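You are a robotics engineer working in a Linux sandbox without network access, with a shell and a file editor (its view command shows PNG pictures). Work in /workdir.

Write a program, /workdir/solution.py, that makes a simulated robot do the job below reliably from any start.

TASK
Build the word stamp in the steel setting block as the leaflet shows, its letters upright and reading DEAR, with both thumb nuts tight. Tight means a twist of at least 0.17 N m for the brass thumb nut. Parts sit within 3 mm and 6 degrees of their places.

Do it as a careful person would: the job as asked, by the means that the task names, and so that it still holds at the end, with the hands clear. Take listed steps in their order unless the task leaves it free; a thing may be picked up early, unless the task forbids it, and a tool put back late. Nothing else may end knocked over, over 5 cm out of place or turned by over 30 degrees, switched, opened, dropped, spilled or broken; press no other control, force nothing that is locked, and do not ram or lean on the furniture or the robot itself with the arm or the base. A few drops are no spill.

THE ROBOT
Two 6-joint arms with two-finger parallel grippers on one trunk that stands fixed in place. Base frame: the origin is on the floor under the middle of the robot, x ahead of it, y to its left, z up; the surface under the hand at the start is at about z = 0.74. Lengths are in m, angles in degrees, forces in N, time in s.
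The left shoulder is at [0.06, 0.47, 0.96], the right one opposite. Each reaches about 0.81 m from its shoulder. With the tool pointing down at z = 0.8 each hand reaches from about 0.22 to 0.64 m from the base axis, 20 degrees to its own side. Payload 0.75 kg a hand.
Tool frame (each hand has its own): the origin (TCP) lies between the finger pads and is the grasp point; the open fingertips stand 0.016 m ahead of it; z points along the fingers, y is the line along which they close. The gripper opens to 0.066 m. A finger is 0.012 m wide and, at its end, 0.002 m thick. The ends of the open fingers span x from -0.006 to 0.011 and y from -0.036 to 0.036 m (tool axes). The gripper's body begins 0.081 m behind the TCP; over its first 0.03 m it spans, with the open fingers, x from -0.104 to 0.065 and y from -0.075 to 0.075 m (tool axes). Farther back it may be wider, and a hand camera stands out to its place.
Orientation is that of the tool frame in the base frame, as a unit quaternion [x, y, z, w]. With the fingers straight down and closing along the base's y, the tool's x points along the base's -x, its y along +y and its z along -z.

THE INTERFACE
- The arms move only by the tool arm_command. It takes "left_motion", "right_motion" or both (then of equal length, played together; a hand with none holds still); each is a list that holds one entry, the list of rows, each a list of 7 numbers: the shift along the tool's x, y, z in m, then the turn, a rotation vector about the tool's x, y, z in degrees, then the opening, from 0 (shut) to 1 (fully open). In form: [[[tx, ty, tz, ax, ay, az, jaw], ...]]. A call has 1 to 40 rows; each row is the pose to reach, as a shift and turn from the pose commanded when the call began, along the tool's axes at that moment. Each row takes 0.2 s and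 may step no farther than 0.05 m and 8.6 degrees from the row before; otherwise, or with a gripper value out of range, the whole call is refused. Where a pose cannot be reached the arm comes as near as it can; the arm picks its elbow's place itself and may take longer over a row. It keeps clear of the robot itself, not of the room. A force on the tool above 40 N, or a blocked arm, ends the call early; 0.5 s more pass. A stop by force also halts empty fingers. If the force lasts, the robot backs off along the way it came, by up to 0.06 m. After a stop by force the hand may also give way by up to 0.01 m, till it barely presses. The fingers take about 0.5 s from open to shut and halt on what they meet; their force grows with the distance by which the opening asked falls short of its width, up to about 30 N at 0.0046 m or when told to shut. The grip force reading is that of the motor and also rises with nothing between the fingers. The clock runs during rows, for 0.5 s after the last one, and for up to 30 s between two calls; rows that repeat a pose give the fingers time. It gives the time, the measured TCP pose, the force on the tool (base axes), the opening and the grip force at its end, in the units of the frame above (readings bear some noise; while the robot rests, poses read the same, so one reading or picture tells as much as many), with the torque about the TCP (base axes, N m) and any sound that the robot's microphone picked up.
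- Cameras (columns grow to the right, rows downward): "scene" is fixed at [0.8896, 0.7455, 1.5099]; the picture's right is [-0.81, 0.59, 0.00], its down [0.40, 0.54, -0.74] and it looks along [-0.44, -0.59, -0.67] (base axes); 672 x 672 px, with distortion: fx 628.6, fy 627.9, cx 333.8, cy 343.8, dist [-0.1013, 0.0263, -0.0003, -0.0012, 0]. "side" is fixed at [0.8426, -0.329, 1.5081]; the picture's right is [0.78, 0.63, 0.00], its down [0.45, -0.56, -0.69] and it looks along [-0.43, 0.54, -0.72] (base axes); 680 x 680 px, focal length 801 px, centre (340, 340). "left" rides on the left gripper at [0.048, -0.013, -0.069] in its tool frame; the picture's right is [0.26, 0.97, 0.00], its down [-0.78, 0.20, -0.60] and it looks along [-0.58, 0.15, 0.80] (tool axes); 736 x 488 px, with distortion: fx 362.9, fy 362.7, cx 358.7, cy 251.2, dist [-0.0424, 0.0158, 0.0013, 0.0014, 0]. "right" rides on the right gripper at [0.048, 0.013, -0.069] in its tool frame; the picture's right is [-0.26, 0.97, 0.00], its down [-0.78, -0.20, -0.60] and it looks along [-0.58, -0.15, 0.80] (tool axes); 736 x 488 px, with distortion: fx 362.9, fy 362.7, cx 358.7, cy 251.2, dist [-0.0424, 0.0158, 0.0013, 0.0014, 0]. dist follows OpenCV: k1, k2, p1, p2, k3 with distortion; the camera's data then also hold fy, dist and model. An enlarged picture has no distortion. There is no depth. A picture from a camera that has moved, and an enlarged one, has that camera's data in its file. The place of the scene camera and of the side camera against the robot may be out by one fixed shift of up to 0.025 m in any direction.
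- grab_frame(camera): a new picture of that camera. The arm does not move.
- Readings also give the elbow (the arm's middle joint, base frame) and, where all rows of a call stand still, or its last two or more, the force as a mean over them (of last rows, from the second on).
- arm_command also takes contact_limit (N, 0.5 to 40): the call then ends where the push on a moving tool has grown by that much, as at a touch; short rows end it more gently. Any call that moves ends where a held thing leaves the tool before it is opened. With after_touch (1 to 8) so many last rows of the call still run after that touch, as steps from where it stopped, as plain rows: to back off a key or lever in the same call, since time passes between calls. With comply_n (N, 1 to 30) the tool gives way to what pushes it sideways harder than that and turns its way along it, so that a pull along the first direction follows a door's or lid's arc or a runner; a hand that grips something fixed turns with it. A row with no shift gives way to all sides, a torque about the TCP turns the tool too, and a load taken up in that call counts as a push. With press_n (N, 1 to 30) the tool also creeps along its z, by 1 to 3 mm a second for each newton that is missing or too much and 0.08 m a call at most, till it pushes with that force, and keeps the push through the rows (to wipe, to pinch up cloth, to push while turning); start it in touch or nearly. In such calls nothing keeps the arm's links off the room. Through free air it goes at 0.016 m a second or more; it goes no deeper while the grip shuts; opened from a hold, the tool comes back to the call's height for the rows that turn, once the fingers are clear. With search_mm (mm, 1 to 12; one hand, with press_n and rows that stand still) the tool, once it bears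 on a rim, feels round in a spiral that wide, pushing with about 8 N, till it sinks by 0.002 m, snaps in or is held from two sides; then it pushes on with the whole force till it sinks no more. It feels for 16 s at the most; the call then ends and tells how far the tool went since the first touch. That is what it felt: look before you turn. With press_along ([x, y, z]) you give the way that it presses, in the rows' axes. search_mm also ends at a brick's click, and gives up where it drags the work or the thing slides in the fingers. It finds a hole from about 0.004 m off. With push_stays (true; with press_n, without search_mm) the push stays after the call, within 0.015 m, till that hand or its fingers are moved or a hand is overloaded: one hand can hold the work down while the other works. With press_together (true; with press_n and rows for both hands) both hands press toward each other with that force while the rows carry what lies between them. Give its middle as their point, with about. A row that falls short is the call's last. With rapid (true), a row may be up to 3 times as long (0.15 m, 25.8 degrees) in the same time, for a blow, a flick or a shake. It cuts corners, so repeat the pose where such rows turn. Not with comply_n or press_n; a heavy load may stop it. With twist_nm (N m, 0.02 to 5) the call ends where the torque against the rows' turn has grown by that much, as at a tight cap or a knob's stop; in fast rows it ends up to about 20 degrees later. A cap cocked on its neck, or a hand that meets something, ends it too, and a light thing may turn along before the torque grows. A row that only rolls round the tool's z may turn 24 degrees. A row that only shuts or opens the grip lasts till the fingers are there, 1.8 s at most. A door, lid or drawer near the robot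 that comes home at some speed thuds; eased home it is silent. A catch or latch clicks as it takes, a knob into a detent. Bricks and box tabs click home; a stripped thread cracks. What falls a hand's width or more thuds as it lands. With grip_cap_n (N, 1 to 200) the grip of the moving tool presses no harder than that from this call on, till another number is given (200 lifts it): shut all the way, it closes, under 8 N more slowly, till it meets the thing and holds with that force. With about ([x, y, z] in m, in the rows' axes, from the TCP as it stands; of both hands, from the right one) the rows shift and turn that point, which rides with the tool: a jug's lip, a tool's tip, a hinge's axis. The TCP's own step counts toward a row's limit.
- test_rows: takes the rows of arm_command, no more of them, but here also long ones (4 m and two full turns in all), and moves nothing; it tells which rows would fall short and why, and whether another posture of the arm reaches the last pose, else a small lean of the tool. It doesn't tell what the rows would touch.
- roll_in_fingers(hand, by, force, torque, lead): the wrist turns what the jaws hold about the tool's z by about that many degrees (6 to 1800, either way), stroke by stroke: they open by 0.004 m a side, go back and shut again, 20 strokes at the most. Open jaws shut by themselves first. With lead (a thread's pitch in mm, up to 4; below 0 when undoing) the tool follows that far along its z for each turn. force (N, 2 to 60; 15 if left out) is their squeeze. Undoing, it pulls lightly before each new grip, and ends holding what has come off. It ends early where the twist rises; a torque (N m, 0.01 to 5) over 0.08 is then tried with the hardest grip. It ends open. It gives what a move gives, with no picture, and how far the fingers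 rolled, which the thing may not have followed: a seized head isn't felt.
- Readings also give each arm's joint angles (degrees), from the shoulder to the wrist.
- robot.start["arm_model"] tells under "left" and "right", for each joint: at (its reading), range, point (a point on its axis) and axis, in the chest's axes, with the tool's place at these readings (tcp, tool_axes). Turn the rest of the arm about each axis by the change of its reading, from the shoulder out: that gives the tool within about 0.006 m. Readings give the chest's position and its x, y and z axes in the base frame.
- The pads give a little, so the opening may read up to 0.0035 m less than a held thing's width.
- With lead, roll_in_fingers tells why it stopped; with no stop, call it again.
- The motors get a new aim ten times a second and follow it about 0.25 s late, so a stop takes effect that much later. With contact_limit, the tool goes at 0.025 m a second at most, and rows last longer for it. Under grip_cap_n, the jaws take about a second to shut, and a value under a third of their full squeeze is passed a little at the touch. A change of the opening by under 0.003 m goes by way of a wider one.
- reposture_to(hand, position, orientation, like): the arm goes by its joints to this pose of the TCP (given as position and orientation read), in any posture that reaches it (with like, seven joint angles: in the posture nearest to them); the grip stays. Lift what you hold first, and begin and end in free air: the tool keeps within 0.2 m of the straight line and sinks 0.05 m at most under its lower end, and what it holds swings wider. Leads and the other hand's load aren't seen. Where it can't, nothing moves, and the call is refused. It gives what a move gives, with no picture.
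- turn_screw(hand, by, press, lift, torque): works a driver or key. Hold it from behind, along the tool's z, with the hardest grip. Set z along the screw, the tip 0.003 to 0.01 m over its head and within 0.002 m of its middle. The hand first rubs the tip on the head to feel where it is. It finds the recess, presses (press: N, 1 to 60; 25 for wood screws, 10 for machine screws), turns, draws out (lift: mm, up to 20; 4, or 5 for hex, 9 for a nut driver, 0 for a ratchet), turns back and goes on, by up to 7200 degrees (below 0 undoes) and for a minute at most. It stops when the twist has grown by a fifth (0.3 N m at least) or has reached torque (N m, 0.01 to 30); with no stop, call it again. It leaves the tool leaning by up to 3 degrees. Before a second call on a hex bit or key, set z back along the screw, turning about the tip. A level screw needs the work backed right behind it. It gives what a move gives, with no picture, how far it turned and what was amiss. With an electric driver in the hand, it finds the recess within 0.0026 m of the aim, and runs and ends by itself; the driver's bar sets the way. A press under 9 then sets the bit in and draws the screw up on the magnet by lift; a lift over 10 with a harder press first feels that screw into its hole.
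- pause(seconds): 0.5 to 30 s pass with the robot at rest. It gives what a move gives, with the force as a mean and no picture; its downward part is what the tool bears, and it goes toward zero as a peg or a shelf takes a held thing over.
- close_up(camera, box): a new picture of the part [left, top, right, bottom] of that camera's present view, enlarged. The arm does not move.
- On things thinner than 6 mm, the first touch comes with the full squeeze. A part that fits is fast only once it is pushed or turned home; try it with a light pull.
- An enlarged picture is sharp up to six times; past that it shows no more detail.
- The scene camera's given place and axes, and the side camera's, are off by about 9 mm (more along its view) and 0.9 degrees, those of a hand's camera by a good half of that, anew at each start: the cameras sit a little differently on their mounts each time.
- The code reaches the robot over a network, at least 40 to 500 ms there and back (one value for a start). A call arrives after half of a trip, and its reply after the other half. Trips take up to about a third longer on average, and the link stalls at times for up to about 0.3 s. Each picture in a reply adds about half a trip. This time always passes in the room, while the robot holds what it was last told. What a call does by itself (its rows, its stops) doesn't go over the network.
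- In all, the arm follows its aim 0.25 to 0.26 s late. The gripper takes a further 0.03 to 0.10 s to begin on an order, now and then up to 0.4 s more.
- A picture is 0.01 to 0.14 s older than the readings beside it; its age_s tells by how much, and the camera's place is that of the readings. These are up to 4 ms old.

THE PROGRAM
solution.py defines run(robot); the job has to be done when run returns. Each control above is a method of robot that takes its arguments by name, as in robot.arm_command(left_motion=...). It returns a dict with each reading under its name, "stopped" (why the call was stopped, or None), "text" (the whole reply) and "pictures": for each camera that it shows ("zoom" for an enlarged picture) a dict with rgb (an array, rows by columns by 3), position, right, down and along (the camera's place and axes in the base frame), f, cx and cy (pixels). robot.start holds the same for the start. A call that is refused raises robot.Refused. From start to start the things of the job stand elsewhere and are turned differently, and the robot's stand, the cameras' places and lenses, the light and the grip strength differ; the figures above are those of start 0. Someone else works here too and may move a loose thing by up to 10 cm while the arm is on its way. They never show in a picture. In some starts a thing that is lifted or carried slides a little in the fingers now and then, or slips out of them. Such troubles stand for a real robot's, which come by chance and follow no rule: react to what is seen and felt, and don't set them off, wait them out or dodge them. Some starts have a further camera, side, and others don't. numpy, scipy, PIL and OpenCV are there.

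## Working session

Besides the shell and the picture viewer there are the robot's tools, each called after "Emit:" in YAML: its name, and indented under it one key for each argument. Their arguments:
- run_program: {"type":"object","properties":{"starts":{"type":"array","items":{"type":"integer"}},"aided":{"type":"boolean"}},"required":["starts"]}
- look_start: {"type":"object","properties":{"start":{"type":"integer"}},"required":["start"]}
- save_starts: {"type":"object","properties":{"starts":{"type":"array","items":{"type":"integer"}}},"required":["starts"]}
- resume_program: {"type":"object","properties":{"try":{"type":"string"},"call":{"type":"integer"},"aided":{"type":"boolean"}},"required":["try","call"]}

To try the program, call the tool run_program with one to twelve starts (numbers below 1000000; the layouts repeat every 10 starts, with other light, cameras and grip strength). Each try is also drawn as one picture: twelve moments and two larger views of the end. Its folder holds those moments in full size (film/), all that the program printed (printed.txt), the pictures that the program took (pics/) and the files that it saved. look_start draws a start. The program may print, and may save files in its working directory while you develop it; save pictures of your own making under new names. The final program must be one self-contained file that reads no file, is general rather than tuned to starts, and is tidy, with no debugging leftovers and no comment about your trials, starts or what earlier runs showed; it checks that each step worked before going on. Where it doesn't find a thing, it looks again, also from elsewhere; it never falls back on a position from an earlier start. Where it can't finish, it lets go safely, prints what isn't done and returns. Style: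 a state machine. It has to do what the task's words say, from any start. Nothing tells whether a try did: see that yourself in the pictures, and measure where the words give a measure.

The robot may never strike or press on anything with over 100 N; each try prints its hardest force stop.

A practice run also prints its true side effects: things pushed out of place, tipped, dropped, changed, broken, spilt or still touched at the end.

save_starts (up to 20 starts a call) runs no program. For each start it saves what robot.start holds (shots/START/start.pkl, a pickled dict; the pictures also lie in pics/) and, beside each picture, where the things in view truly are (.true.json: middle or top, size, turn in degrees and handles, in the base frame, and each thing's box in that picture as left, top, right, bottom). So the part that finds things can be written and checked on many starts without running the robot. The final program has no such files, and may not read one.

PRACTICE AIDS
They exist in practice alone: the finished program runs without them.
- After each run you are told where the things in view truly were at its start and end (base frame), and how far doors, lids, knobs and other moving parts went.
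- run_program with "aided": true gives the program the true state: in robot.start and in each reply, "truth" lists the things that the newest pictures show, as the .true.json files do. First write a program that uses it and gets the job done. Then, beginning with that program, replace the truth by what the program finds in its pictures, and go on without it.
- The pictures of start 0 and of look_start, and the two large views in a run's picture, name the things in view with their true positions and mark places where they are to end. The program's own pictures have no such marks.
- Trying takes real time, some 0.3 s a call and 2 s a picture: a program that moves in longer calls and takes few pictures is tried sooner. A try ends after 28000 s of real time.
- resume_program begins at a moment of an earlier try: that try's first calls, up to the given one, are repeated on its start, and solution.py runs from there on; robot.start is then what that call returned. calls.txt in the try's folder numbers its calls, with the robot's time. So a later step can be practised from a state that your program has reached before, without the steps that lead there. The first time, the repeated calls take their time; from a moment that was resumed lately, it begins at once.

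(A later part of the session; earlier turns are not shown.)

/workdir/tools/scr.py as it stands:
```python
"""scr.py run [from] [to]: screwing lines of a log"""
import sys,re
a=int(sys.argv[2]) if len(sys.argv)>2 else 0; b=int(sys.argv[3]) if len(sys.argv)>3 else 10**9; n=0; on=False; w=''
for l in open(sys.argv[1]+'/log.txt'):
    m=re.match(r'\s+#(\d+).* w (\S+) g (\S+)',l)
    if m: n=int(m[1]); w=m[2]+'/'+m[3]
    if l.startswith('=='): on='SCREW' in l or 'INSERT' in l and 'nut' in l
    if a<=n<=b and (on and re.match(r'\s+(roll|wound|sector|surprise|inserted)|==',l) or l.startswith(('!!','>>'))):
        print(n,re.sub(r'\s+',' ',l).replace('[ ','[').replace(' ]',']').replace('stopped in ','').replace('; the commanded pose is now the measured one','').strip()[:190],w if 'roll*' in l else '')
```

```bash
cd /workdir && python tools/scr.py runs/041_start126 360 400 | cut -c1-170; python tools/scr.py runs/041_start126 566 604 | cut -c1-170;  python tools/scr.py runs/041_start131 465 494 | cut -c1-170
```

```text
361 roll* q5 -162 twist 0.044 T 0.067 Fz 0 h 5.81 lvl 2.7 astray [-1.2 1.7 -1.3] lag [-0.8 -0.25] 23.3/26
363 roll q5 158 twist -0.019 T -0.010 Fz 0 h 4.92 lvl 4.9 astray [0.5 -1.6 -0.2] lag [-1. -0.37] bias [-0.01 -0.22 0.15 0.14 0.12] 
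365 roll q5 109 twist 0.041 T 0.062 Fz -1 h 5.06 lvl 5.1 astray [-0.4 -2.4 1.9] lag [-1.04 -0.33] bias [-0.03 -0.22 0.13 0.07 -0.17] 
366 roll q5 158 twist -0.013 T 0.019 Fz -1 h 5.06 lvl 5.1 astray [-2.4 0.6 0.9] lag [-1.03 -0.09] bias [-0.05 -0.22 0.25 0.07 -0.02] 
368 roll q5 108 twist -0.022 T -0.001 Fz -0 h 4.99 lvl 5.0 astray [-0.4 -2.3 1.] lag [-1.22 -0.34] bias [-0.04 -0.22 0.18 -0.1 -0.17] 
369 roll q5 158 twist -0.046 T 0.012 Fz -1 h 4.99 lvl 5.0 astray [-0.8 1. 0.9] lag [-1.14 -0.09] bias [-0.01 -0.22 0.27 -0.06 -0.13] 
371 roll q5 109 twist 0.019 T 0.026 Fz -0 h 4.96 lvl 5.0 astray [0.9 -1.2 1.3] lag [-1.14 -0.38] bias [0.01 -0.22 0.17 -0.04 -0.17] 
372 roll q5 158 twist -0.042 T 0.000 Fz -1 h 4.96 lvl 5.0 astray [-0.1 -0.2 -0.9] lag [-1.04 -0.57] bias [0.03 -0.22 0.03 -0.1 0.1] 
372 wound h 5.04 gap 4.69 handle frame [-0.09 0.17 28.29 -0.11 0.04 -0.03] block [446.78 109.45 115.17] 
375 roll* q5 -162 twist 0.042 T 0.066 Fz 2 h 5.04 lvl 1.2 astray [-1.6 2.4 -2.8] lag [-0.72 -0.32] 23.9/26
377 roll q5 158 twist 0.022 T -0.051 Fz -1 h 4.15 lvl 4.2 astray [1. -0.2 -0.5] lag [-1. -0.56] bias [-0.01 -0.22 -0.04 0.03 0.1] 
379 roll q5 109 twist 0.010 T 0.063 Fz -1 h 4.28 lvl 4.3 astray [-0. -1.9 0.8] lag [-1.07 -0.69] bias [-0.05 -0.22 -0.14 0.06 0.02] 
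380 roll q5 158 twist -0.030 T -0.040 Fz -0 h 4.28 lvl 4.3 astray [-2.3 0.7 1.1] lag [-0.94 -0.5] bias [-0.06 -0.22 -0.1 0.03 0.25] 
382 roll q5 109 twist 0.051 T 0.026 Fz -0 h 4.26 lvl 4.3 astray [0.5 -1.9 1.9] lag [-1.05 -0.62] bias [-0.07 -0.22 -0.13 0.02 0.01] 
383 roll q5 158 twist -0.020 T -0.025 Fz -0 h 4.26 lvl 4.3 astray [-1.8 0.5 0.] lag [-1.05 -0.48] bias [-0.05 -0.22 -0.08 -0.08 0.21] 
385 roll q5 109 twist 0.017 T -0.007 Fz -0 h 4.26 lvl 4.3 astray [1.1 -1.9 1.6] lag [-1.09 -0.65] bias [-0.05 -0.22 -0.14 -0.02 0.01] 
386 roll q5 158 twist 0.008 T -0.001 Fz -1 h 4.26 lvl 4.3 astray [-1.4 1.1 1.1] lag [-1.05 -0.28] bias [-0.03 -0.22 0.01 0.01 0.02] 
388 roll q5 109 twist 0.056 T 0.028 Fz -0 h 4.25 lvl 4.2 astray [1. -0.8 1.4] lag [-1.07 -0.56] bias [-0.02 -0.22 -0.05 0.07 -0.05] 
389 roll q5 158 twist -0.015 T 0.016 Fz 0 h 4.25 lvl 4.2 astray [-1. -0.2 0.9] lag [-0.96 -0.43] bias [-0.03 -0.22 -0.01 0.01 -0.01] 
391 roll q5 109 twist 0.002 T 0.010 Fz 1 h 4.27 lvl 4.3 astray [0.1 -1.5 1.1] lag [-1.07 -0.58] bias [-0.03 -0.22 -0.07 -0.03 -0.13] 
392 roll q5 158 twist -0.062 T -0.011 Fz -0 h 4.27 lvl 4.3 astray [-2.3 1.1 1.3] lag [-1.01 -0.31] bias [-0.02 -0.22 0.03 -0.06 0.03] 
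394 roll q5 108 twist -0.028 T 0.028 Fz 0 h 4.26 lvl 4.3 astray [0.7 -1.2 1.5] lag [-0.98 -0.65] bias [-0. -0.22 -0.08 -0.05 -0.01] 
394 !! TROUBLE the fingers do not come to rest round the first nut 
394 >> screw: the fingers do not come to rest round the first nut 
398 == SCREW first nut at 398 cpu 119 
400 surprise setting block 25 
566 >> The second nut is put in place. 
566 == SCREW second nut at 567 cpu 162 
568 surprise setting block 31 
568 surprise frame 28 
570 surprise setting block 25 
570 surprise frame 30 
583 sector [162.27 -167.73] 
585 roll q5 162 twist -0.034 T -0.033 Fz -0 h 5.77 lvl 5.8 astray [0.4 0.2 2.4] lag [-1.58 -0.34] bias [0.05 0.21 -0.15 0.13 0.18] 
585 surprise handle 33 
587 roll q5 113 twist 0.010 T -0.001 Fz -1 h 5.79 lvl 5.8 astray [-0.9 0.1 -0.1] lag [-1.62 -0.53] bias [0.05 0.18 -0.12 0.01 0.2] 
588 roll q5 162 twist -0.018 T 0.040 Fz -2 h 5.79 lvl 5.8 astray [2.4 -0.3 -5.2] lag [-1.75 -1.25] bias [0.06 0.1 -0.46 0.04 0.37] 
589 roll q5 113 twist 0.005 T 0.020 Fz -2 h 5.79 lvl 5.8 astray [0.3 -0.9 -0.4] lag [-1.94 -0.44] bias [0.07 -0.03 -0.23 0. 0.11] 
590 roll q5 162 twist -0.032 T -0.010 Fz -2 h 5.79 lvl 5.8 astray [-0. 0. -2.2] lag [-2.07 -0.58] bias [0.08 -0.17 -0.18 -0.04 0.18] 
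590 surprise handle 38 
592 roll q5 113 twist 0.029 T 0.011 Fz -1 h 5.82 lvl 5.8 astray [0.2 -1.6 -1.1] lag [-1.9 -0.94] bias [0.05 -0.17 -0.34 -0.02 0.15] 
593 roll q5 162 twist -0.040 T -0.026 Fz -1 h 5.82 lvl 5.8 astray [-0.6 0.1 2.5] lag [-1.9 -0.37] bias [0.04 -0.17 -0.13 -0.04 0.02] 
593 surprise handle 36 
595 roll q5 112 twist 0.000 T -0.025 Fz -2 h 5.82 lvl 5.8 astray [-0.2 -0. 1.7] lag [-1.98 -0.18] bias [0.02 -0.19 0.07 -0.02 -0.18] 
596 roll q5 162 twist -0.020 T 0.033 Fz -1 h 5.82 lvl 5.8 astray [-0.9 -0.1 0.3] lag [-1.95 -0.35] bias [0. -0.19 0.09 -0.06 -0.05] 
596 surprise handle 37 
598 roll q5 113 twist 0.020 T 0.070 Fz -2 h 5.82 lvl 5.8 astray [0.4 -1. -2.2] lag [-1.72 -1.3] bias [-0.04 -0.19 -0.38 0.02 0.3] 
599 roll q5 162 twist -0.020 T -0.044 Fz -2 h 5.82 lvl 5.8 astray [0. -0.6 1.7] lag [-1.82 -0.35] bias [-0.07 -0.19 -0.14 -0.01 0.07] 
599 surprise handle 39 
601 roll q5 112 twist -0.019 T -0.010 Fz -2 h 5.82 lvl 5.8 astray [-0.4 0.4 2.] lag [-1.77 -0.61] bias [-0.05 -0.19 -0.15 -0.11 0.1] 
601 !! TROUBLE the fingers do not come to rest round the second nut 
601 >> screw: the fingers do not come to rest round the second nut 
466 roll q5 111 twist 0.002 T 0.022 Fz -1 h 4.92 lvl 4.9 astray [-0.7 -0.7 -0.5] lag [-0.75 -0.57] bias [-0.05 -0.19 -0.19 0.02 -0.05] 
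467 roll q5 161 twist -0.012 T -0.031 Fz -0 h 4.92 lvl 4.9 astray [-1. 0.5 0.7] lag [-0.78 -0.45] bias [-0.06 -0.19 -0.1 0.1 -0.09] 
467 surprise handle 22 
467 wound h 4.94 gap 4.61 handle frame [0.12 -0.03 28.16 0.04 -0.07 -0.32] block [459.89 119.57 86.7] 
470 roll* q5 -159 twist 0.037 T 0.043 Fz -0 h 4.94 lvl 2.9 astray [-4.1 2.1 -0.7] lag [-0.48 -0.34] 23.7/33
472 roll q5 161 twist -0.017 T 0.014 Fz -0 h 4.05 lvl 4.1 astray [-2.2 1. 1.2] lag [-0.65 -0.32] bias [-0. -0.19 0.01 0.02 -0.02] 
472 surprise setting block 25 
472 surprise frame 26 
472 surprise second nut 25 
474 roll q5 111 twist 0.013 T -0.005 Fz 2 h 2.87 lvl 2.9 astray [-1.4 1.1 0.6] lag [-0.48 -0.31] bias [0.02 -0.19 0.08 -0.15 -0.03] 
475 roll q5 160 twist -0.030 T 0.010 Fz 1 h 2.87 lvl 2.9 astray [-2.1 1.4 0.1] lag [-0.62 -0.19] bias [0.06 -0.19 0.17 -0.11 0.07] 
475 surprise setting block 20 
475 surprise frame 22 
477 roll q5 112 twist 0.052 T 0.053 Fz 2 h 2.91 lvl 2.9 astray [0.6 -0.1 -0.4] lag [-0.63 -0.23] bias [0.06 -0.19 0.2 -0.01 -0.1] 
478 roll q5 160 twist -0.037 T -0.015 Fz 0 h 2.91 lvl 2.9 astray [-0.9 0.4 -0.1] lag [-0.57 -0.49] bias [0.07 -0.19 0.08 -0.02 0.11] 
478 surprise handle 23 
480 roll q5 111 twist 0.018 T 0.023 Fz 1 h 3.39 lvl 3.4 astray [-0.1 -0.4 -1.1] lag [-0.66 -0.38] bias [0.05 -0.19 0.07 0.01 0.] 
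481 roll q5 161 twist -0.007 T -0.015 Fz 1 h 3.39 lvl 3.4 astray [1.4 0.5 -1.] lag [-0.68 -0.65] bias [0.03 -0.19 -0.06 0.2 -0.01] 
481 surprise handle 21 
483 roll q5 111 twist -0.007 T 0.032 Fz 0 h 3.58 lvl 3.6 astray [-1.4 -0.9 -1.] lag [-0.54 -0.74] bias [0.02 -0.19 -0.18 0.02 0.01] 
484 roll q5 160 twist -0.052 T -0.035 Fz 0 h 3.58 lvl 3.6 astray [-1.5 -0.1 1.1] lag [-0.63 -0.37] bias [0.02 -0.19 -0.05 -0.06 -0.11] 
486 roll q5 111 twist 0.038 T -0.005 Fz 1 h 3.65 lvl 3.7 astray [-1.7 1.9 1.2] lag [-0.75 -0.09] bias [0.01 -0.19 0.16 -0.14 -0.22] 
487 roll q5 160 twist -0.046 T -0.012 Fz -0 h 3.65 lvl 3.7 astray [-2. 1.3 0.9] lag [-0.81 -0.07] bias [0.01 -0.19 0.27 -0.02 -0.17] 
489 roll q5 111 twist 0.036 T -0.026 Fz 0 h 3.70 lvl 3.7 astray [-1. 0.6 -0.4] lag [-0.9 -0.14] bias [-0.01 -0.19 0.29 -0.07 -0.14] 
489 !! TROUBLE the fingers do not come to rest round the second nut 
489 >> screw: the fingers do not come to rest round the second nut 
493 == SCREW second nut at 493 cpu 134 
```

```bash
cd /workdir && cat src/g_arm.py src/e_belief.py
```

```text
# ---------------------------------------------------------------- moving

PLAY = np.array([0.12, 0.72, 0.33, 0.09, 0.1, 0.22])
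FULL_OPENING = 0.066


class Trouble(Exception):
    """A step didn't work as it should."""


def held_up(sign, q):
    """The aim at which the joints, were they free of friction, would sag to q."""
    reach = np.linalg.norm((links(sign, q)[2][:3, 3] - shoulder_of(sign))[:2])
    return q - (0, 1.8 * reach, 0.45, 0, 0, 0)


def line(sign, start, end, step=0.02):
    """Joint angles along the straight way from start to end, with the wrist kept within its range."""
    a, b = tool_at(sign, start)[:3, 3], tool_at(sign, end)[:3, 3]
    count = int(max(np.linalg.norm(b - a) / step, np.abs(end - start).max() / (step * 400))) + 1
    shares = np.arange(1, count) / count
    return [joints_for(sign, pose(tool_at(sign, start + s * (end - start))[:3, :3], a + s * (b - a)))
            for s in shares] + [end]


class Arm:
    """One arm, led joint by joint so that its sag and the play of its friction are made up for."""

    def __init__(self, robot, side):
        self.robot, self.side, self.sign = robot, side, SIDES[side]
        self.jaw = FULL_OPENING
        self.read(robot.start)
        self.lost_aim()
        self.mount = inv(self.tool) @ Picture(robot.start['pictures'][side]).given

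    def read(self, reply):
        side = self.side
        self.reply = reply
        self.tool = pose(Rotation.from_quat(reply[side + '_orientation']).as_matrix(), reply[side + '_position'])
        self.q = joints_for(self.sign, self.tool)
        self.opening = reply[side + '_gripper_width']
        self.push = reply.get(side + '_mean force', reply[side + '_ft_force'])[2]
        self.torque = -np.dot(reply[side + '_wrist_torque'], self.tool[:3, 2])

    def call(self, control, **arguments):
        try:
            self.read(getattr(self.robot, control)(**arguments))
        except self.robot.Refused as refusal:
            raise Trouble(f'{control} was refused: {refusal}')
        return self.reply

    def rows(self, steps, **options):
        """Plays rows given as poses from the present aim; tells why they were stopped, if they were."""
        jaw = float(np.clip(self.jaw / FULL_OPENING, 0, 1))
        rows = [[*step[:3].tolist(), *np.degrees(step[3:]).tolist(), jaw] for step in steps]
        stopped = self.call('arm_command', **{self.side + '_motion': [rows]}, **options)['stopped']
        if stopped:
            self.lost_aim()
        return stopped

    def anchor(self, q):
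        """Goes to joint angles q through free air, after which the aim is known exactly."""
        aim = held_up(self.sign, q)
        tool = tool_at(self.sign, aim)
        self.call('reposture_to', hand=self.side, position=tool[:3, 3].tolist(),
                  orientation=Rotation.from_matrix(tool[:3, :3]).as_quat().tolist(),
                  like=np.insert(q, 2, 0.0).tolist())
        self.aim, self.bias, self.way = aim, np.zeros(6), np.sign(q - self.q)

    def lost_aim(self):
        """After the robot has moved its aim by itself, the arm has sagged as far under it as friction lets it."""
        self.way = np.array([0.0, 1.0, 1.0, 0.0, 0.0, 0.0])
        self.aim, self.bias = held_up(self.sign, self.q) + self.way * PLAY, np.zeros(6)

    def visit(self, aims, **options):
        """Plays one row for each of these nearby aims; tells why it was stopped, if it was."""
        back = inv(tool_at(self.sign, self.aim))
        before, stopped = self.q, self.rows([step_of(back @ tool_at(self.sign, aim)) for aim in aims], **options)
        if not stopped:
            self.aim = aims[-1]
            self.way = np.where(np.abs(self.q - before) > 0.15, np.sign(self.q - before), self.way)
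        return stopped

    def trim(self, change):
        """Turns the wrist's three joints a little. They stick in small moves, so they are shaken loose first."""
        wanted, aim = self.q[3:] + change, self.aim.copy()
        moved = np.abs(change) > (0.07, 0.07, 0.25)
        aim[3:] = np.where(moved, wanted, self.q[3:]) + self.bias[3:]
        shaken = aim - np.r_[0, 0, 0, 1.0 * moved]
        stopped = self.visit([shaken, shaken, aim, aim])
        self.bias[3:] += 0.5 * moved * np.clip(wanted - self.q[3:], -0.5, 0.5)
        return stopped

    def sink(self, drop, straight):
        """Lowers the aim by the shoulder alone, or straight down with the wrist's help."""
        rates, change = jacobian(self.sign, self.q), np.zeros(6)
        joints, axes = ([1, 3, 4], [0, 1, 2]) if straight else ([1], [2])
        change[joints] = np.degrees(np.linalg.solve(rates[axes][:, joints], -drop * UP[axes]))
        return self.visit([self.aim + change * share for share in (0.5, 1, 1, 1)])

    def seek(self, down):
        """Presses along down (tool axes) and feels round for the hole that the held part is to sink into."""
        self.rows([np.zeros(6)] * 5, press_n=6, search_mm=3, press_along=down.tolist())
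        self.lost_aim()

    def haul(self, path):
        """Leads the arm slowly along a path against a load, whose drag must not count toward the bias."""
        bias = self.bias.copy()
        stopped = self.follow(path, pace=0.12)
        self.bias = bias
        return stopped

    def relax(self):
        """Takes the aim back to where the arm is, so that it no longer pulls or presses."""
        return self.visit(list(np.linspace(self.aim, held_up(self.sign, self.q) + self.bias, 4)[1:]))

    def roll(self, path, free, **options):
        """Plays a path that mainly turns the last joint; a free hand shows how far its aim is out.

        That shakes all joints but the shoulder loose, so elbow and wrist make up for where it sticks.
        """
        rates, fix = jacobian(self.sign, self.q)[:3], np.zeros(6)
        fix[2:5] = np.linalg.solve(rates[:, 2:5], rates[:, 1] * np.clip(path[0][1] - self.q[1], -PLAY[1], PLAY[1]))
        stopped = self.visit([held_up(self.sign, q) + self.bias + fix for q in path[:1] + path + path[-1:]], **options)
        if free and not stopped:
            miss = path[-1] + fix - self.q
            miss[1] -= np.clip(miss[1], -PLAY[1], PLAY[1])
            self.bias[:5] += 0.5 * np.clip(miss[:5], -1, 1)
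        return stopped

    def follow(self, *legs, pace=1.0):
        """Leads the arm along paths of joint readings, halting between them; tells why it was stopped, if it was."""
        aims, turning_point = [self.aim], self.q.copy()
        led = np.zeros(6, bool)
        for leg in legs:
            marks = aims[-1:]
            for q in leg:
                moved = np.abs(q - turning_point) > 0.03
                self.way = np.where(moved, np.sign(q - turning_point), self.way)
                turning_point = np.where(moved, q, turning_point)
                led |= moved
                aim = held_up(self.sign, q) + self.bias + self.way * PLAY
                marks += line(self.sign, marks[-1], np.where(led, aim, self.aim), 0.04)
            aims += self.paced(marks, pace) + marks[-1:]
        aims += aims[-1:]
        while len(aims) > 1:
            back = inv(tool_at(self.sign, aims[0]))
            steps = [step_of(back @ tool_at(self.sign, aim)) for aim in aims[1:41]]
            count = next((i for i, step in enumerate(steps) if np.linalg.norm(step[3:]) > 2.8), len(steps))
            stopped = self.rows(steps[:count])
            if stopped:
                return stopped
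            aims = aims[count:]
            self.aim = aims[0]
        short = step_of(inv(self.tool) @ tool_at(self.sign, legs[-1][-1]))
        if np.linalg.norm(short[:3]) > 0.03 or np.degrees(np.linalg.norm(short[3:])) > 10:
            self.lost_aim()
            return 'it fell short'
        self.bias += 0.4 * led * np.clip(legs[-1][-1] - self.q, -1, 1)
        return None

    def paced(self, aims, pace):
        """The aims as rows of an even pace that starts and ends gently."""
        tools = [tool_at(self.sign, aim) for aim in aims]
        steps = [step_of(inv(a) @ b) for a, b in zip(tools, tools[1:])]
        costs = [max(np.linalg.norm(s[:3]) / 0.035, np.degrees(np.linalg.norm(s[3:])) / 7.5) + 1e-6 for s in steps]
        marks = np.r_[0, np.cumsum(costs)] / pace
        times = np.linspace(0, 1, int(1.3 * marks[-1] + 1.5 * np.sqrt(marks[-1])) + 2)[1:]
        along = marks[-1] * (0.5 * times + 0.5 * times ** 2 * (3 - 2 * times))
        return list(np.array([np.interp(along, marks, joint) for joint in np.array(aims).T]).T)

    def grip(self, opening):
        self.jaw = min(opening, FULL_OPENING)
        self.rows([np.zeros(6)] * 3)

    def picture(self):
        picture = Picture(self.robot.grab_frame(camera=self.side)['pictures'][self.side])
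        self.tool = picture.given @ inv(self.mount)
        self.q = joints_for(self.sign, self.tool)
        return picture


# ---------------------------------------------------------------- what is known

TABLE_Z = 0.74
TABLE = 'table'
JOINT_DOUBT = np.array([0.7, 0.6, 0.6, 3.0, 3.0, 4.5])
STAND_DOUBT = spread((5, 5, 3), (0.35, 0.35, 0))
WANDER = spread(0.5, 0.12)
ON_TABLE, PERCHED = spread((40, 40, 0.1), (0.1, 0.1, 20)), spread((40, 40, 6), (8, 8, 20))


class Belief:
    """A Kalman filter over the arms' stands and joint offsets, the hand cameras' mounts and the parts' poses.

    Each arm also has a small pose error, its wander, that fades as the arm moves on. A part rests on
    the table, on another part or in a hand (named by its side), and its pose is kept relative to that.
    """

    def __init__(self, parts):
        keys = list(itertools.product(SIDES, ('stand', 'joints', 'mount', 'wander'))) + [TABLE] + list(parts)
        self.slot = {key: slice(6 * i, 6 * i + 6) for i, key in enumerate(keys)}
        self.x = np.zeros(6 * len(keys))
        self.cov = np.zeros((len(self.x), len(self.x)))
        self.support, self.base, self.joints = {}, {}, {}
        self.reset(TABLE, spread((0, 0, 2), 0))
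        for side in SIDES:
            self.reset((side, 'stand'), STAND_DOUBT)
            self.reset((side, 'joints'), np.diag(np.radians(JOINT_DOUBT) ** 2))
            self.reset((side, 'mount'), spread(5, 0.45))
            self.reset((side, 'wander'), WANDER)

    def copy(self):
        twin = copy.copy(self)
        for name in ('x', 'cov', 'support', 'base', 'joints'):
            setattr(twin, name, getattr(self, name).copy())
        return twin

    def reset(self, key, cov):
        slot = self.slot[key]
        self.x[slot] = self.cov[slot] = self.cov[:, slot] = 0
        self.cov[slot, slot] = cov

    def loosen(self, key, cov):
        self.cov[self.slot[key], self.slot[key]] += cov

    def seat(self, part, support, place, cov):
        """From now on the part rests on support, at place in its frame."""
        self.support[part], self.base[part] = support, place
        self.reset(part, cov)

    def forget(self, part):
        self.support.pop(part, None)

    def knows(self, part):
        return part == TABLE or part in SIDES or (part in self.support and self.knows(self.support[part]))

    def stack(self, part):
        """The part and all that it rests on, from the table up."""
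        return self.stack(self.support[part]) + [part] if part in self.support else []

    def nudge(self, part, place, cov):
        """The part has been moved to this pose in the base frame, give or take cov."""
        self.base[part] = inv(self.place(self.support[part])) @ place @ inv(pose_of(self.x[self.slot[part]]))
        self.loosen(part, cov)

    def arm_at(self, side, q):
        """Takes note of an arm's joint readings."""
        if side in self.joints:
            way = step_of(inv(tool_at(SIDES[side], self.joints[side])) @ tool_at(SIDES[side], q))
            kept = np.exp(-(np.linalg.norm(way[:3]) + 0.1 * np.linalg.norm(way[3:])) / 0.15)
            slot = self.slot[side, 'wander']
            self.x[slot] *= kept
            self.cov[slot] *= kept
            self.cov[:, slot] *= kept
            self.cov[slot, slot] += WANDER * (1 - kept ** 2)
        self.joints[side] = q

    def stand(self, side):
        shoulder = shift(*shoulder_of(SIDES[side]))
        return shoulder @ pose_of(self.x[self.slot[side, 'stand']]) @ inv(shoulder)

    def tool(self, side, q):
        """Where the tool truly is at joint readings q."""
        tool = self.stand(side) @ tool_at(SIDES[side], q + np.degrees(self.x[self.slot[side, 'joints']]))
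        wander = self.x[self.slot[side, 'wander']]
        return pose(rotation(wander[3:]) @ tool[:3, :3], tool[:3, 3] + wander[:3])

    def readings_for(self, side, tool):
        """The joint readings at which the tool truly has this pose."""
        wander = self.x[self.slot[side, 'wander']]
        plain = inv(self.stand(side)) @ pose(rotation(-wander[3:]) @ tool[:3, :3], tool[:3, 3] - wander[:3])
        return joints_for(SIDES[side], plain) - np.degrees(self.x[self.slot[side, 'joints']])

    def locate(self, key):
        """The pose in the base frame of a hand, a camera, the table or a part, and its rates by the state."""
        if key in SIDES:
            place = self.tool(key, self.joints[key])
            rates, carry = np.zeros((6, len(self.x))), adjoint(shift(*place[:3, 3]))
            true_q = self.joints[key] + np.degrees(self.x[self.slot[key, 'joints']])
            rates[:, self.slot[key, 'stand']] = adjoint(shift(*shoulder_of(SIDES[key])))
            rates[:, self.slot[key, 'joints']] = carry @ jacobian(SIDES[key], true_q)
            rates[:, self.slot[key, 'wander']] = carry
            return place, rates
        if key == TABLE:
            under, rates = shift(z=TABLE_Z), np.zeros((6, len(self.x)))
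        else:
            under, rates = self.locate(self.support[key])
            under = under @ self.base[key]
        step = self.x[self.slot[key]]
        rates[:, self.slot[key]] = adjoint(under @ shift(*step[:3]))
        return under @ pose_of(step), rates

    def place(self, key):
        return self.locate(key)[0]

    def between(self, a, b):
        """The pose of b in the frame of a, and the rates of its small moves in its own frame."""
        (first, first_rates), (second, second_rates) = self.locate(a), self.locate(b)
        return inv(first) @ second, adjoint(inv(second)) @ (second_rates - first_rates)

    def expect(self, a, b):
        place, rates = self.between(a, b)
        return place, rates @ self.cov @ rates.T

    def learn(self, camera, key, sight, size):
        """Takes in a sight of a thing of this size; tells how surprising it was (chi squared)."""
        eye = inv(sight.place)[:3, 3]
        floor = spread(0.1, np.degrees(0.2 * MM / size))
        floor[:3, :3] += np.outer(eye, eye) * (0.12 * MM / size) ** 2
        soften = np.linalg.inv(np.eye(6) + sight.info @ floor)
        info, pull = soften @ sight.info, soften @ sight.pull
        prior = self.x.copy()
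        for _ in range(4):
            place, rates = self.between(camera, key)
            off = step_of(inv(sight.place) @ place) + rates @ (prior - self.x)
            cov = rates @ self.cov @ rates.T
            share = np.linalg.inv(np.eye(6) + info @ cov)
            ask = share @ (pull - info @ off)
            self.x = prior + self.cov @ rates.T @ ask
        gain = self.cov @ rates.T
        self.cov = self.cov - gain @ share @ info @ gain.T
        self.cov = (self.cov + self.cov.T) / 2
        return ask @ (cov + np.linalg.inv(info + np.eye(6))) @ ask
```

```bash
cd /workdir && grep -n "find\|look\|==" runs/041_start133/log.txt | head -60; ls runs/041_start133/*.jpg | head -12; cat src/f_eyes.py
```

```text
1:== RISE  at 0 cpu 1
6:== SURVEY  at 4 cpu 1
9:  look v006 left
10:     find leaflet True 0.93,0.91 table [393.15 494.1    0.    -0.    -0.   -90.03]
11:     find setting block True 0.85,0.81 table [486.54  54.24  -0.    -0.    -0.02  72.8 ]
12:     find frame True 0.91,0.80 table [390.7   91.41   0.    -0.    -0.02  94.13]
13:     find handle True 0.81,0.68 table [308.57  92.28  -0.     0.01   0.01  78.78]
14:     find letter D False
15:     find letter E False
16:     find letter A True 1.00,1.00 table [ 301.57  188.65    0.      0.      0.   -160.25]
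17:     find letter R True 0.84,0.78 table [491.5  183.8    0.    -0.    -0.   106.54]
18:     find first nut True 0.72,0.64 table [452.07 233.67  -0.    -0.    -0.     0.  ]
19:     find second nut True 0.83,0.82 table [354.2  -66.29   0.    -0.    -0.    -0.  ]
21:  look v008 left
22:     find letter D False
23:     find letter E False
25:  look v010 left
27:     find letter D True 0.88,0.86 table [ 401.55 -100.1     0.      0.     -0.     70.39]
28:     find letter E False
30:  look v012 left
32:     find letter E False
36:  look v015 right
37:     find letter E False
39:  look v017 right
40:     find letter E False
42:  look v019 right
43:     find letter E False
46:  look v022 left
47:     find letter E False
49:  look v024 left
51:     find letter E False
52:== CHOOSE  at 24 cpu 36
55:== PICK frame at 24 cpu 36
57:  look v026 left
62:  look v028 left
66:     find frame True 0.69,0.58 table [389.54  92.83  -0.05  -0.09   0.09  94.32]
88:== INSERT frame at 37 cpu 42
90:  look v039 left
97:  look v042 left
135:  look v058 left
142:== CHOOSE frame at 60 cpu 47
145:== INSERT frame at 60 cpu 48
147:  look v062 left
155:  look v065 left
194:== VERIFY frame at 83 cpu 50
195:  look v084 left
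200:== CHOOSE frame at 84 cpu 51
204:== CHOOSE frame at 84 cpu 51
207:== DRAW frame at 84 cpu 52
209:  look v086 left
214:  look v088 left
244:  look v103 left
248:== CHOOSE frame at 103 cpu 57
251:== PICK letter D at 103 cpu 58
254:  look v106 right
260:  look v108 right
279:== SET_DOWN letter D at 114 cpu 62
281:  look v116 right
297:== CHOOSE letter D at 125 cpu 64
300:== PICK letter D at 125 cpu 64
runs/041_start133/v006.jpg
runs/041_start133/v008.jpg
runs/041_start133/v010.jpg
runs/041_start133/v012.jpg
runs/041_start133/v015.jpg
runs/041_start133/v017.jpg
runs/041_start133/v019.jpg
runs/041_start133/v022.jpg
runs/041_start133/v024.jpg
runs/041_start133/v026.jpg
runs/041_start133/v028.jpg
runs/041_start133/v039.jpg


# ---------------------------------------------------------------- looking

ZONE = (0.22, 0.6), (-0.3, 0.42)
CELL = 2 * MM


def around(at, radius):
    return (at[0] - radius, at[0] + radius), (at[1] - radius, at[1] + radius)


class Eyes:
    """Reads the hand cameras' pictures into the belief."""

    def __init__(self, parts, mounts):
        self.parts = parts
        self.belief = Belief(parts)
        for side, mount in mounts.items():
            self.belief.support[side, 'mount'], self.belief.base[side, 'mount'] = side, mount
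        self.picture = self.side = self.camera = self.fingers = None
        xs, ys = np.meshgrid(*(np.arange(low, high, CELL) for low, high in ZONE))
        self.cells = np.dstack([xs, ys, np.full(xs.shape, TABLE_Z)])
        self.bare = np.zeros(self.cells.shape[:2], bool)

    def show(self, side, picture, q, opening):
        """Makes this picture, taken at joint readings q, the one that is looked at."""
        self.picture, self.side, self.camera = picture, side, (side, 'mount')
        self.fingers = fingers_shape(opening)
        self.belief.arm_at(side, q)

    def screens(self, belief, but=()):
        """What may hide edges in the picture: the fingers and the known parts."""
        back = inv(belief.place(self.camera))
        bodies = [(self.fingers.solids, back @ belief.place(self.side), 0.8 * MM)]
        return bodies + [(part.look.shape.solids, back @ belief.place(part), 0.5 * MM)
                         for part in self.parts if part not in but and belief.knows(part)]

    def riders(self, part):
        """The part and all that rests on it."""
        return [part] + [other for other in self.parts if part in self.belief.stack(other)[:-1]]

    def gauge_fingers(self):
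        """Finds the empty fingers in the picture, which tells how the camera sits on the hand."""
        place, cov = self.belief.expect(self.camera, self.side)
        cov = cov + spread(0.3, 0.1)
        sight = Sight(self.picture, self.fingers, place, cov, hunt(self.picture, self.fingers, place, cov, []), [])
        if sight.score < 0.5:
            return False
        self.belief.learn(self.camera, self.side, sight, 0.05)
        return True

    def sight(self, belief, part, slack, pinned=False, least=0.3):
        """The part as seen near where the belief has it, give or take slack; None if it isn't there."""
        place, cov = belief.expect(self.camera, part)
        cov = cov + slack + spread(0.2, 0.2)
        cloud = cov
        if pinned:
            ray = unit(inv(place)[:3, 3])
            pin = np.diag([0, 0, 0, 0, 0, np.radians(part.look.yaw_step) ** -2])
            pin[:3, :3] = (np.eye(3) - np.outer(ray, ray)) / (1.2 * part.look.grain * MM) ** 2
            cloud = np.linalg.inv(np.linalg.inv(cov) + pin)
        shape, others = part.look.shape, self.screens(belief, [part])
        sight = Sight(self.picture, shape, place, cov, hunt(self.picture, shape, place, cloud, others), others)
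        if not pinned:
            unmoved = Sight(self.picture, shape, place, cov, place, others)
            if unmoved.score + unmoved.weakest / 2 + 0.1 > sight.score + sight.weakest / 2:
                sight = unmoved
        if sight.score < part.look.surest or self.share(belief, part, sight.place) < least:
            return None
        if belief.support[part] in SIDES:
            return sight
        # A long part that has moved lengthwise still shows its long edges in their places, but no others.
        moved = np.abs(step_of(inv(place) @ sight.place))
        still = not pinned and moved[:2].max() < 1.5 * MM and np.degrees(moved[5]) < 1.5
        if sight.weakest < (0.45 if still else 0.62) * sight.score:
            return None
        plain = not pinned and (sight.score > 0.8 or not (slack.any() or belief.support[part] == TABLE))
        return sight if plain or self.painted(part.look, sight.place, others) else None

    def share(self, belief, part, place):
        """How much of a part shows at this pose in the picture, leaving aside what it carries."""
        edges = Edges(self.picture, part.look.shape, place, self.screens(belief, self.riders(part)), 1)
        return edges.count / max(edges.possible, 1)

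    def painted(self, look, place, others):
        spots = apply(place, look.spots)
        pixels = self.picture.pixels(spots)
        which = self.picture.inside(pixels) & unhidden(spots, others + [(look.shape.solids, place, -0.3 * MM)])
        return which.mean() > 0.15 and look.paint(self.picture.sample(pixels[which][None])[0], which)

    def agrees(self, part, sight):
        """Takes in a sight if it suits the belief; tells whether it did."""
        trial = self.belief.copy()
        suits = trial.learn(self.camera, part, sight, part.look.size) < 20
        if suits:
            self.belief = trial
        return suits

    def confirm(self, part, least=0.3):
        """Whether the part shows where it is believed to be, which sharpens the belief."""
        sight = self.sight(self.belief, part, spread(0, 0), least=least)
        return bool(sight) and self.agrees(part, sight)

    def track(self, part, slack, least=0.3):
        """Updates a part that may have moved by about slack; tells whether it was seen."""
        sight = self.sight(self.belief, part, slack, least=least)
        if not sight or self.agrees(part, sight):
            return bool(sight)
        if sight.weakest < 0.6 and self.belief.support[part] not in SIDES:
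            return False
        self.belief.loosen(part, slack)
        self.belief.learn(self.camera, part, sight, part.look.size)
        return True

    def in_view(self, part):
        """Whether most of the part would show in the picture, were it where it is believed to be."""
        return self.share(self.belief, part, self.belief.between(self.camera, part)[0]) > 0.7

    def doubt(self, part, side, tool):
        """How roughly (m) one picture from this tool pose would place a part that stands level."""
        back = inv(tool @ self.belief.between(side, (side, 'mount'))[0])
        bodies = [(self.fingers.solids, back @ tool, 2 * MM)]
        for other in self.parts:
            if other is not part and self.belief.knows(other):
                held = self.belief.support[other] == side
                place = tool @ self.belief.between(side, other)[0] if held else self.belief.place(other)
                bodies.append((other.look.shape.solids, back @ place, 2 * MM))
        place = back @ self.belief.place(part)
        edges = Edges(self.picture, part.look.shape, place, bodies, 1)
        if edges.count < 8:
            return np.inf
        rates = edges.rates(place)[0][:, [0, 1, 5]] / (1, 1, 0.06)
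        return np.sqrt(np.trace(np.linalg.inv(rates.T @ rates + np.eye(3))))

    def find(self, part, bounds, tries=3, height=0.0, prior=ON_TABLE):
        """Seeks a part at this height over the table, within bounds (x and y ranges); tells whether it was seen."""
        camera, table = self.belief.place(self.camera), self.belief.place(TABLE)
        others, found = self.screens(self.belief, self.riders(part)), []
        for guess in scan(self.picture, part.look, inv(camera) @ table @ shift(z=height), bounds, others, tries):
            trial = self.belief.copy()
            trial.seat(part, TABLE, inv(table) @ camera @ self.same_way(part, guess), prior)
            sight = not self.taken(trial, part) and self.sight(trial, part, spread(0, 0), pinned=True)
            if sight and sight.score > 0.62 and sight.weakest > 0.75 * (len(self.riders(part)) > 1):
                found.append((sight.weakest * self.share(trial, part, sight.place) ** 0.3, trial, sight))
        if not found:
            return False
        _, trial, sight = max(found, key=lambda each: each[0])
        if not (self.belief.support.get(part) == TABLE and self.agrees(part, sight)):
            trial.learn(self.camera, part, sight, part.look.size)
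            self.belief = trial
        return True

    def find_at(self, part, support, place, prior):
        """Seeks a part near this place on a support; tells whether it was seen."""
        trial = self.belief.copy()
        trial.seat(part, support, place, prior)
        sight = self.sight(trial, part, spread(0, 0), least=0.5)
        if sight and sight.score > 0.7 and self.painted(part.look, sight.place, self.screens(trial, [part])):
            trial.learn(self.camera, part, sight, part.look.size)
            self.belief = trial
        return self.belief is trial

    def taken(self, trial, part):
        """Whether another part is known to stand where the trial has this one."""
        core = apply(trial.place(part), (0, 0, 7 * MM))
        return any(solid.distance(apply(inv(trial.place(other)), core)) < 4 * MM
                   for other in self.parts if other not in self.riders(part) and trial.knows(other)
                   for solid in other.bulk)

    def same_way(self, part, place):
        """Of the poses in the picture at which a part looks as at place, the one nearest to its believed turn."""
        if not self.belief.knows(part):
            return place
        turned = yaw_of(inv(place) @ self.belief.between(self.camera, part)[0])
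        return place @ turn('z', turned - wrap(turned, part.look.period))

    def map_table(self):
        """Notes which of the table's cells in view are bare: of even colour, or taken only by the job's parts."""
        points = apply(inv(self.belief.place(self.camera)), self.cells)
        pixels, ranges = self.picture.pixels(points), np.linalg.norm(points, axis=2)
        seen = self.picture.inside(pixels, 6) & (points[..., 2] > 0.5 * ranges)
        fingers, *parts = [(solids, place, 5 * MM) for solids, place, _ in self.screens(self.belief, self.parts[-1:])]
        seen[seen] = unhidden(points[seen], [fingers])
        if seen.any():
            blur = 0.6 * CELL * self.picture.f[0] / np.median(ranges[seen])
            flat = self.picture.sample(pixels, cv2.GaussianBlur(self.picture.rgb, (0, 0), blur))
            light, dark = cv2.dilate(flat, None), cv2.erode(flat, None)
            even = (light - dark).max(axis=2) < 0.18 * (25 + light.max(axis=2))
            self.bare[seen] = even[seen] | ~unhidden(points[seen], parts)

    def at_cells(self, grid, points):
        """The values of a grid over the table's cells under these points."""
        columns, rows = np.rint((points[:, :2] - self.cells[0, 0, :2]) / CELL).astype(int).T
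        return grid[rows.clip(0, len(grid) - 1), columns.clip(0, grid.shape[1] - 1)]
```

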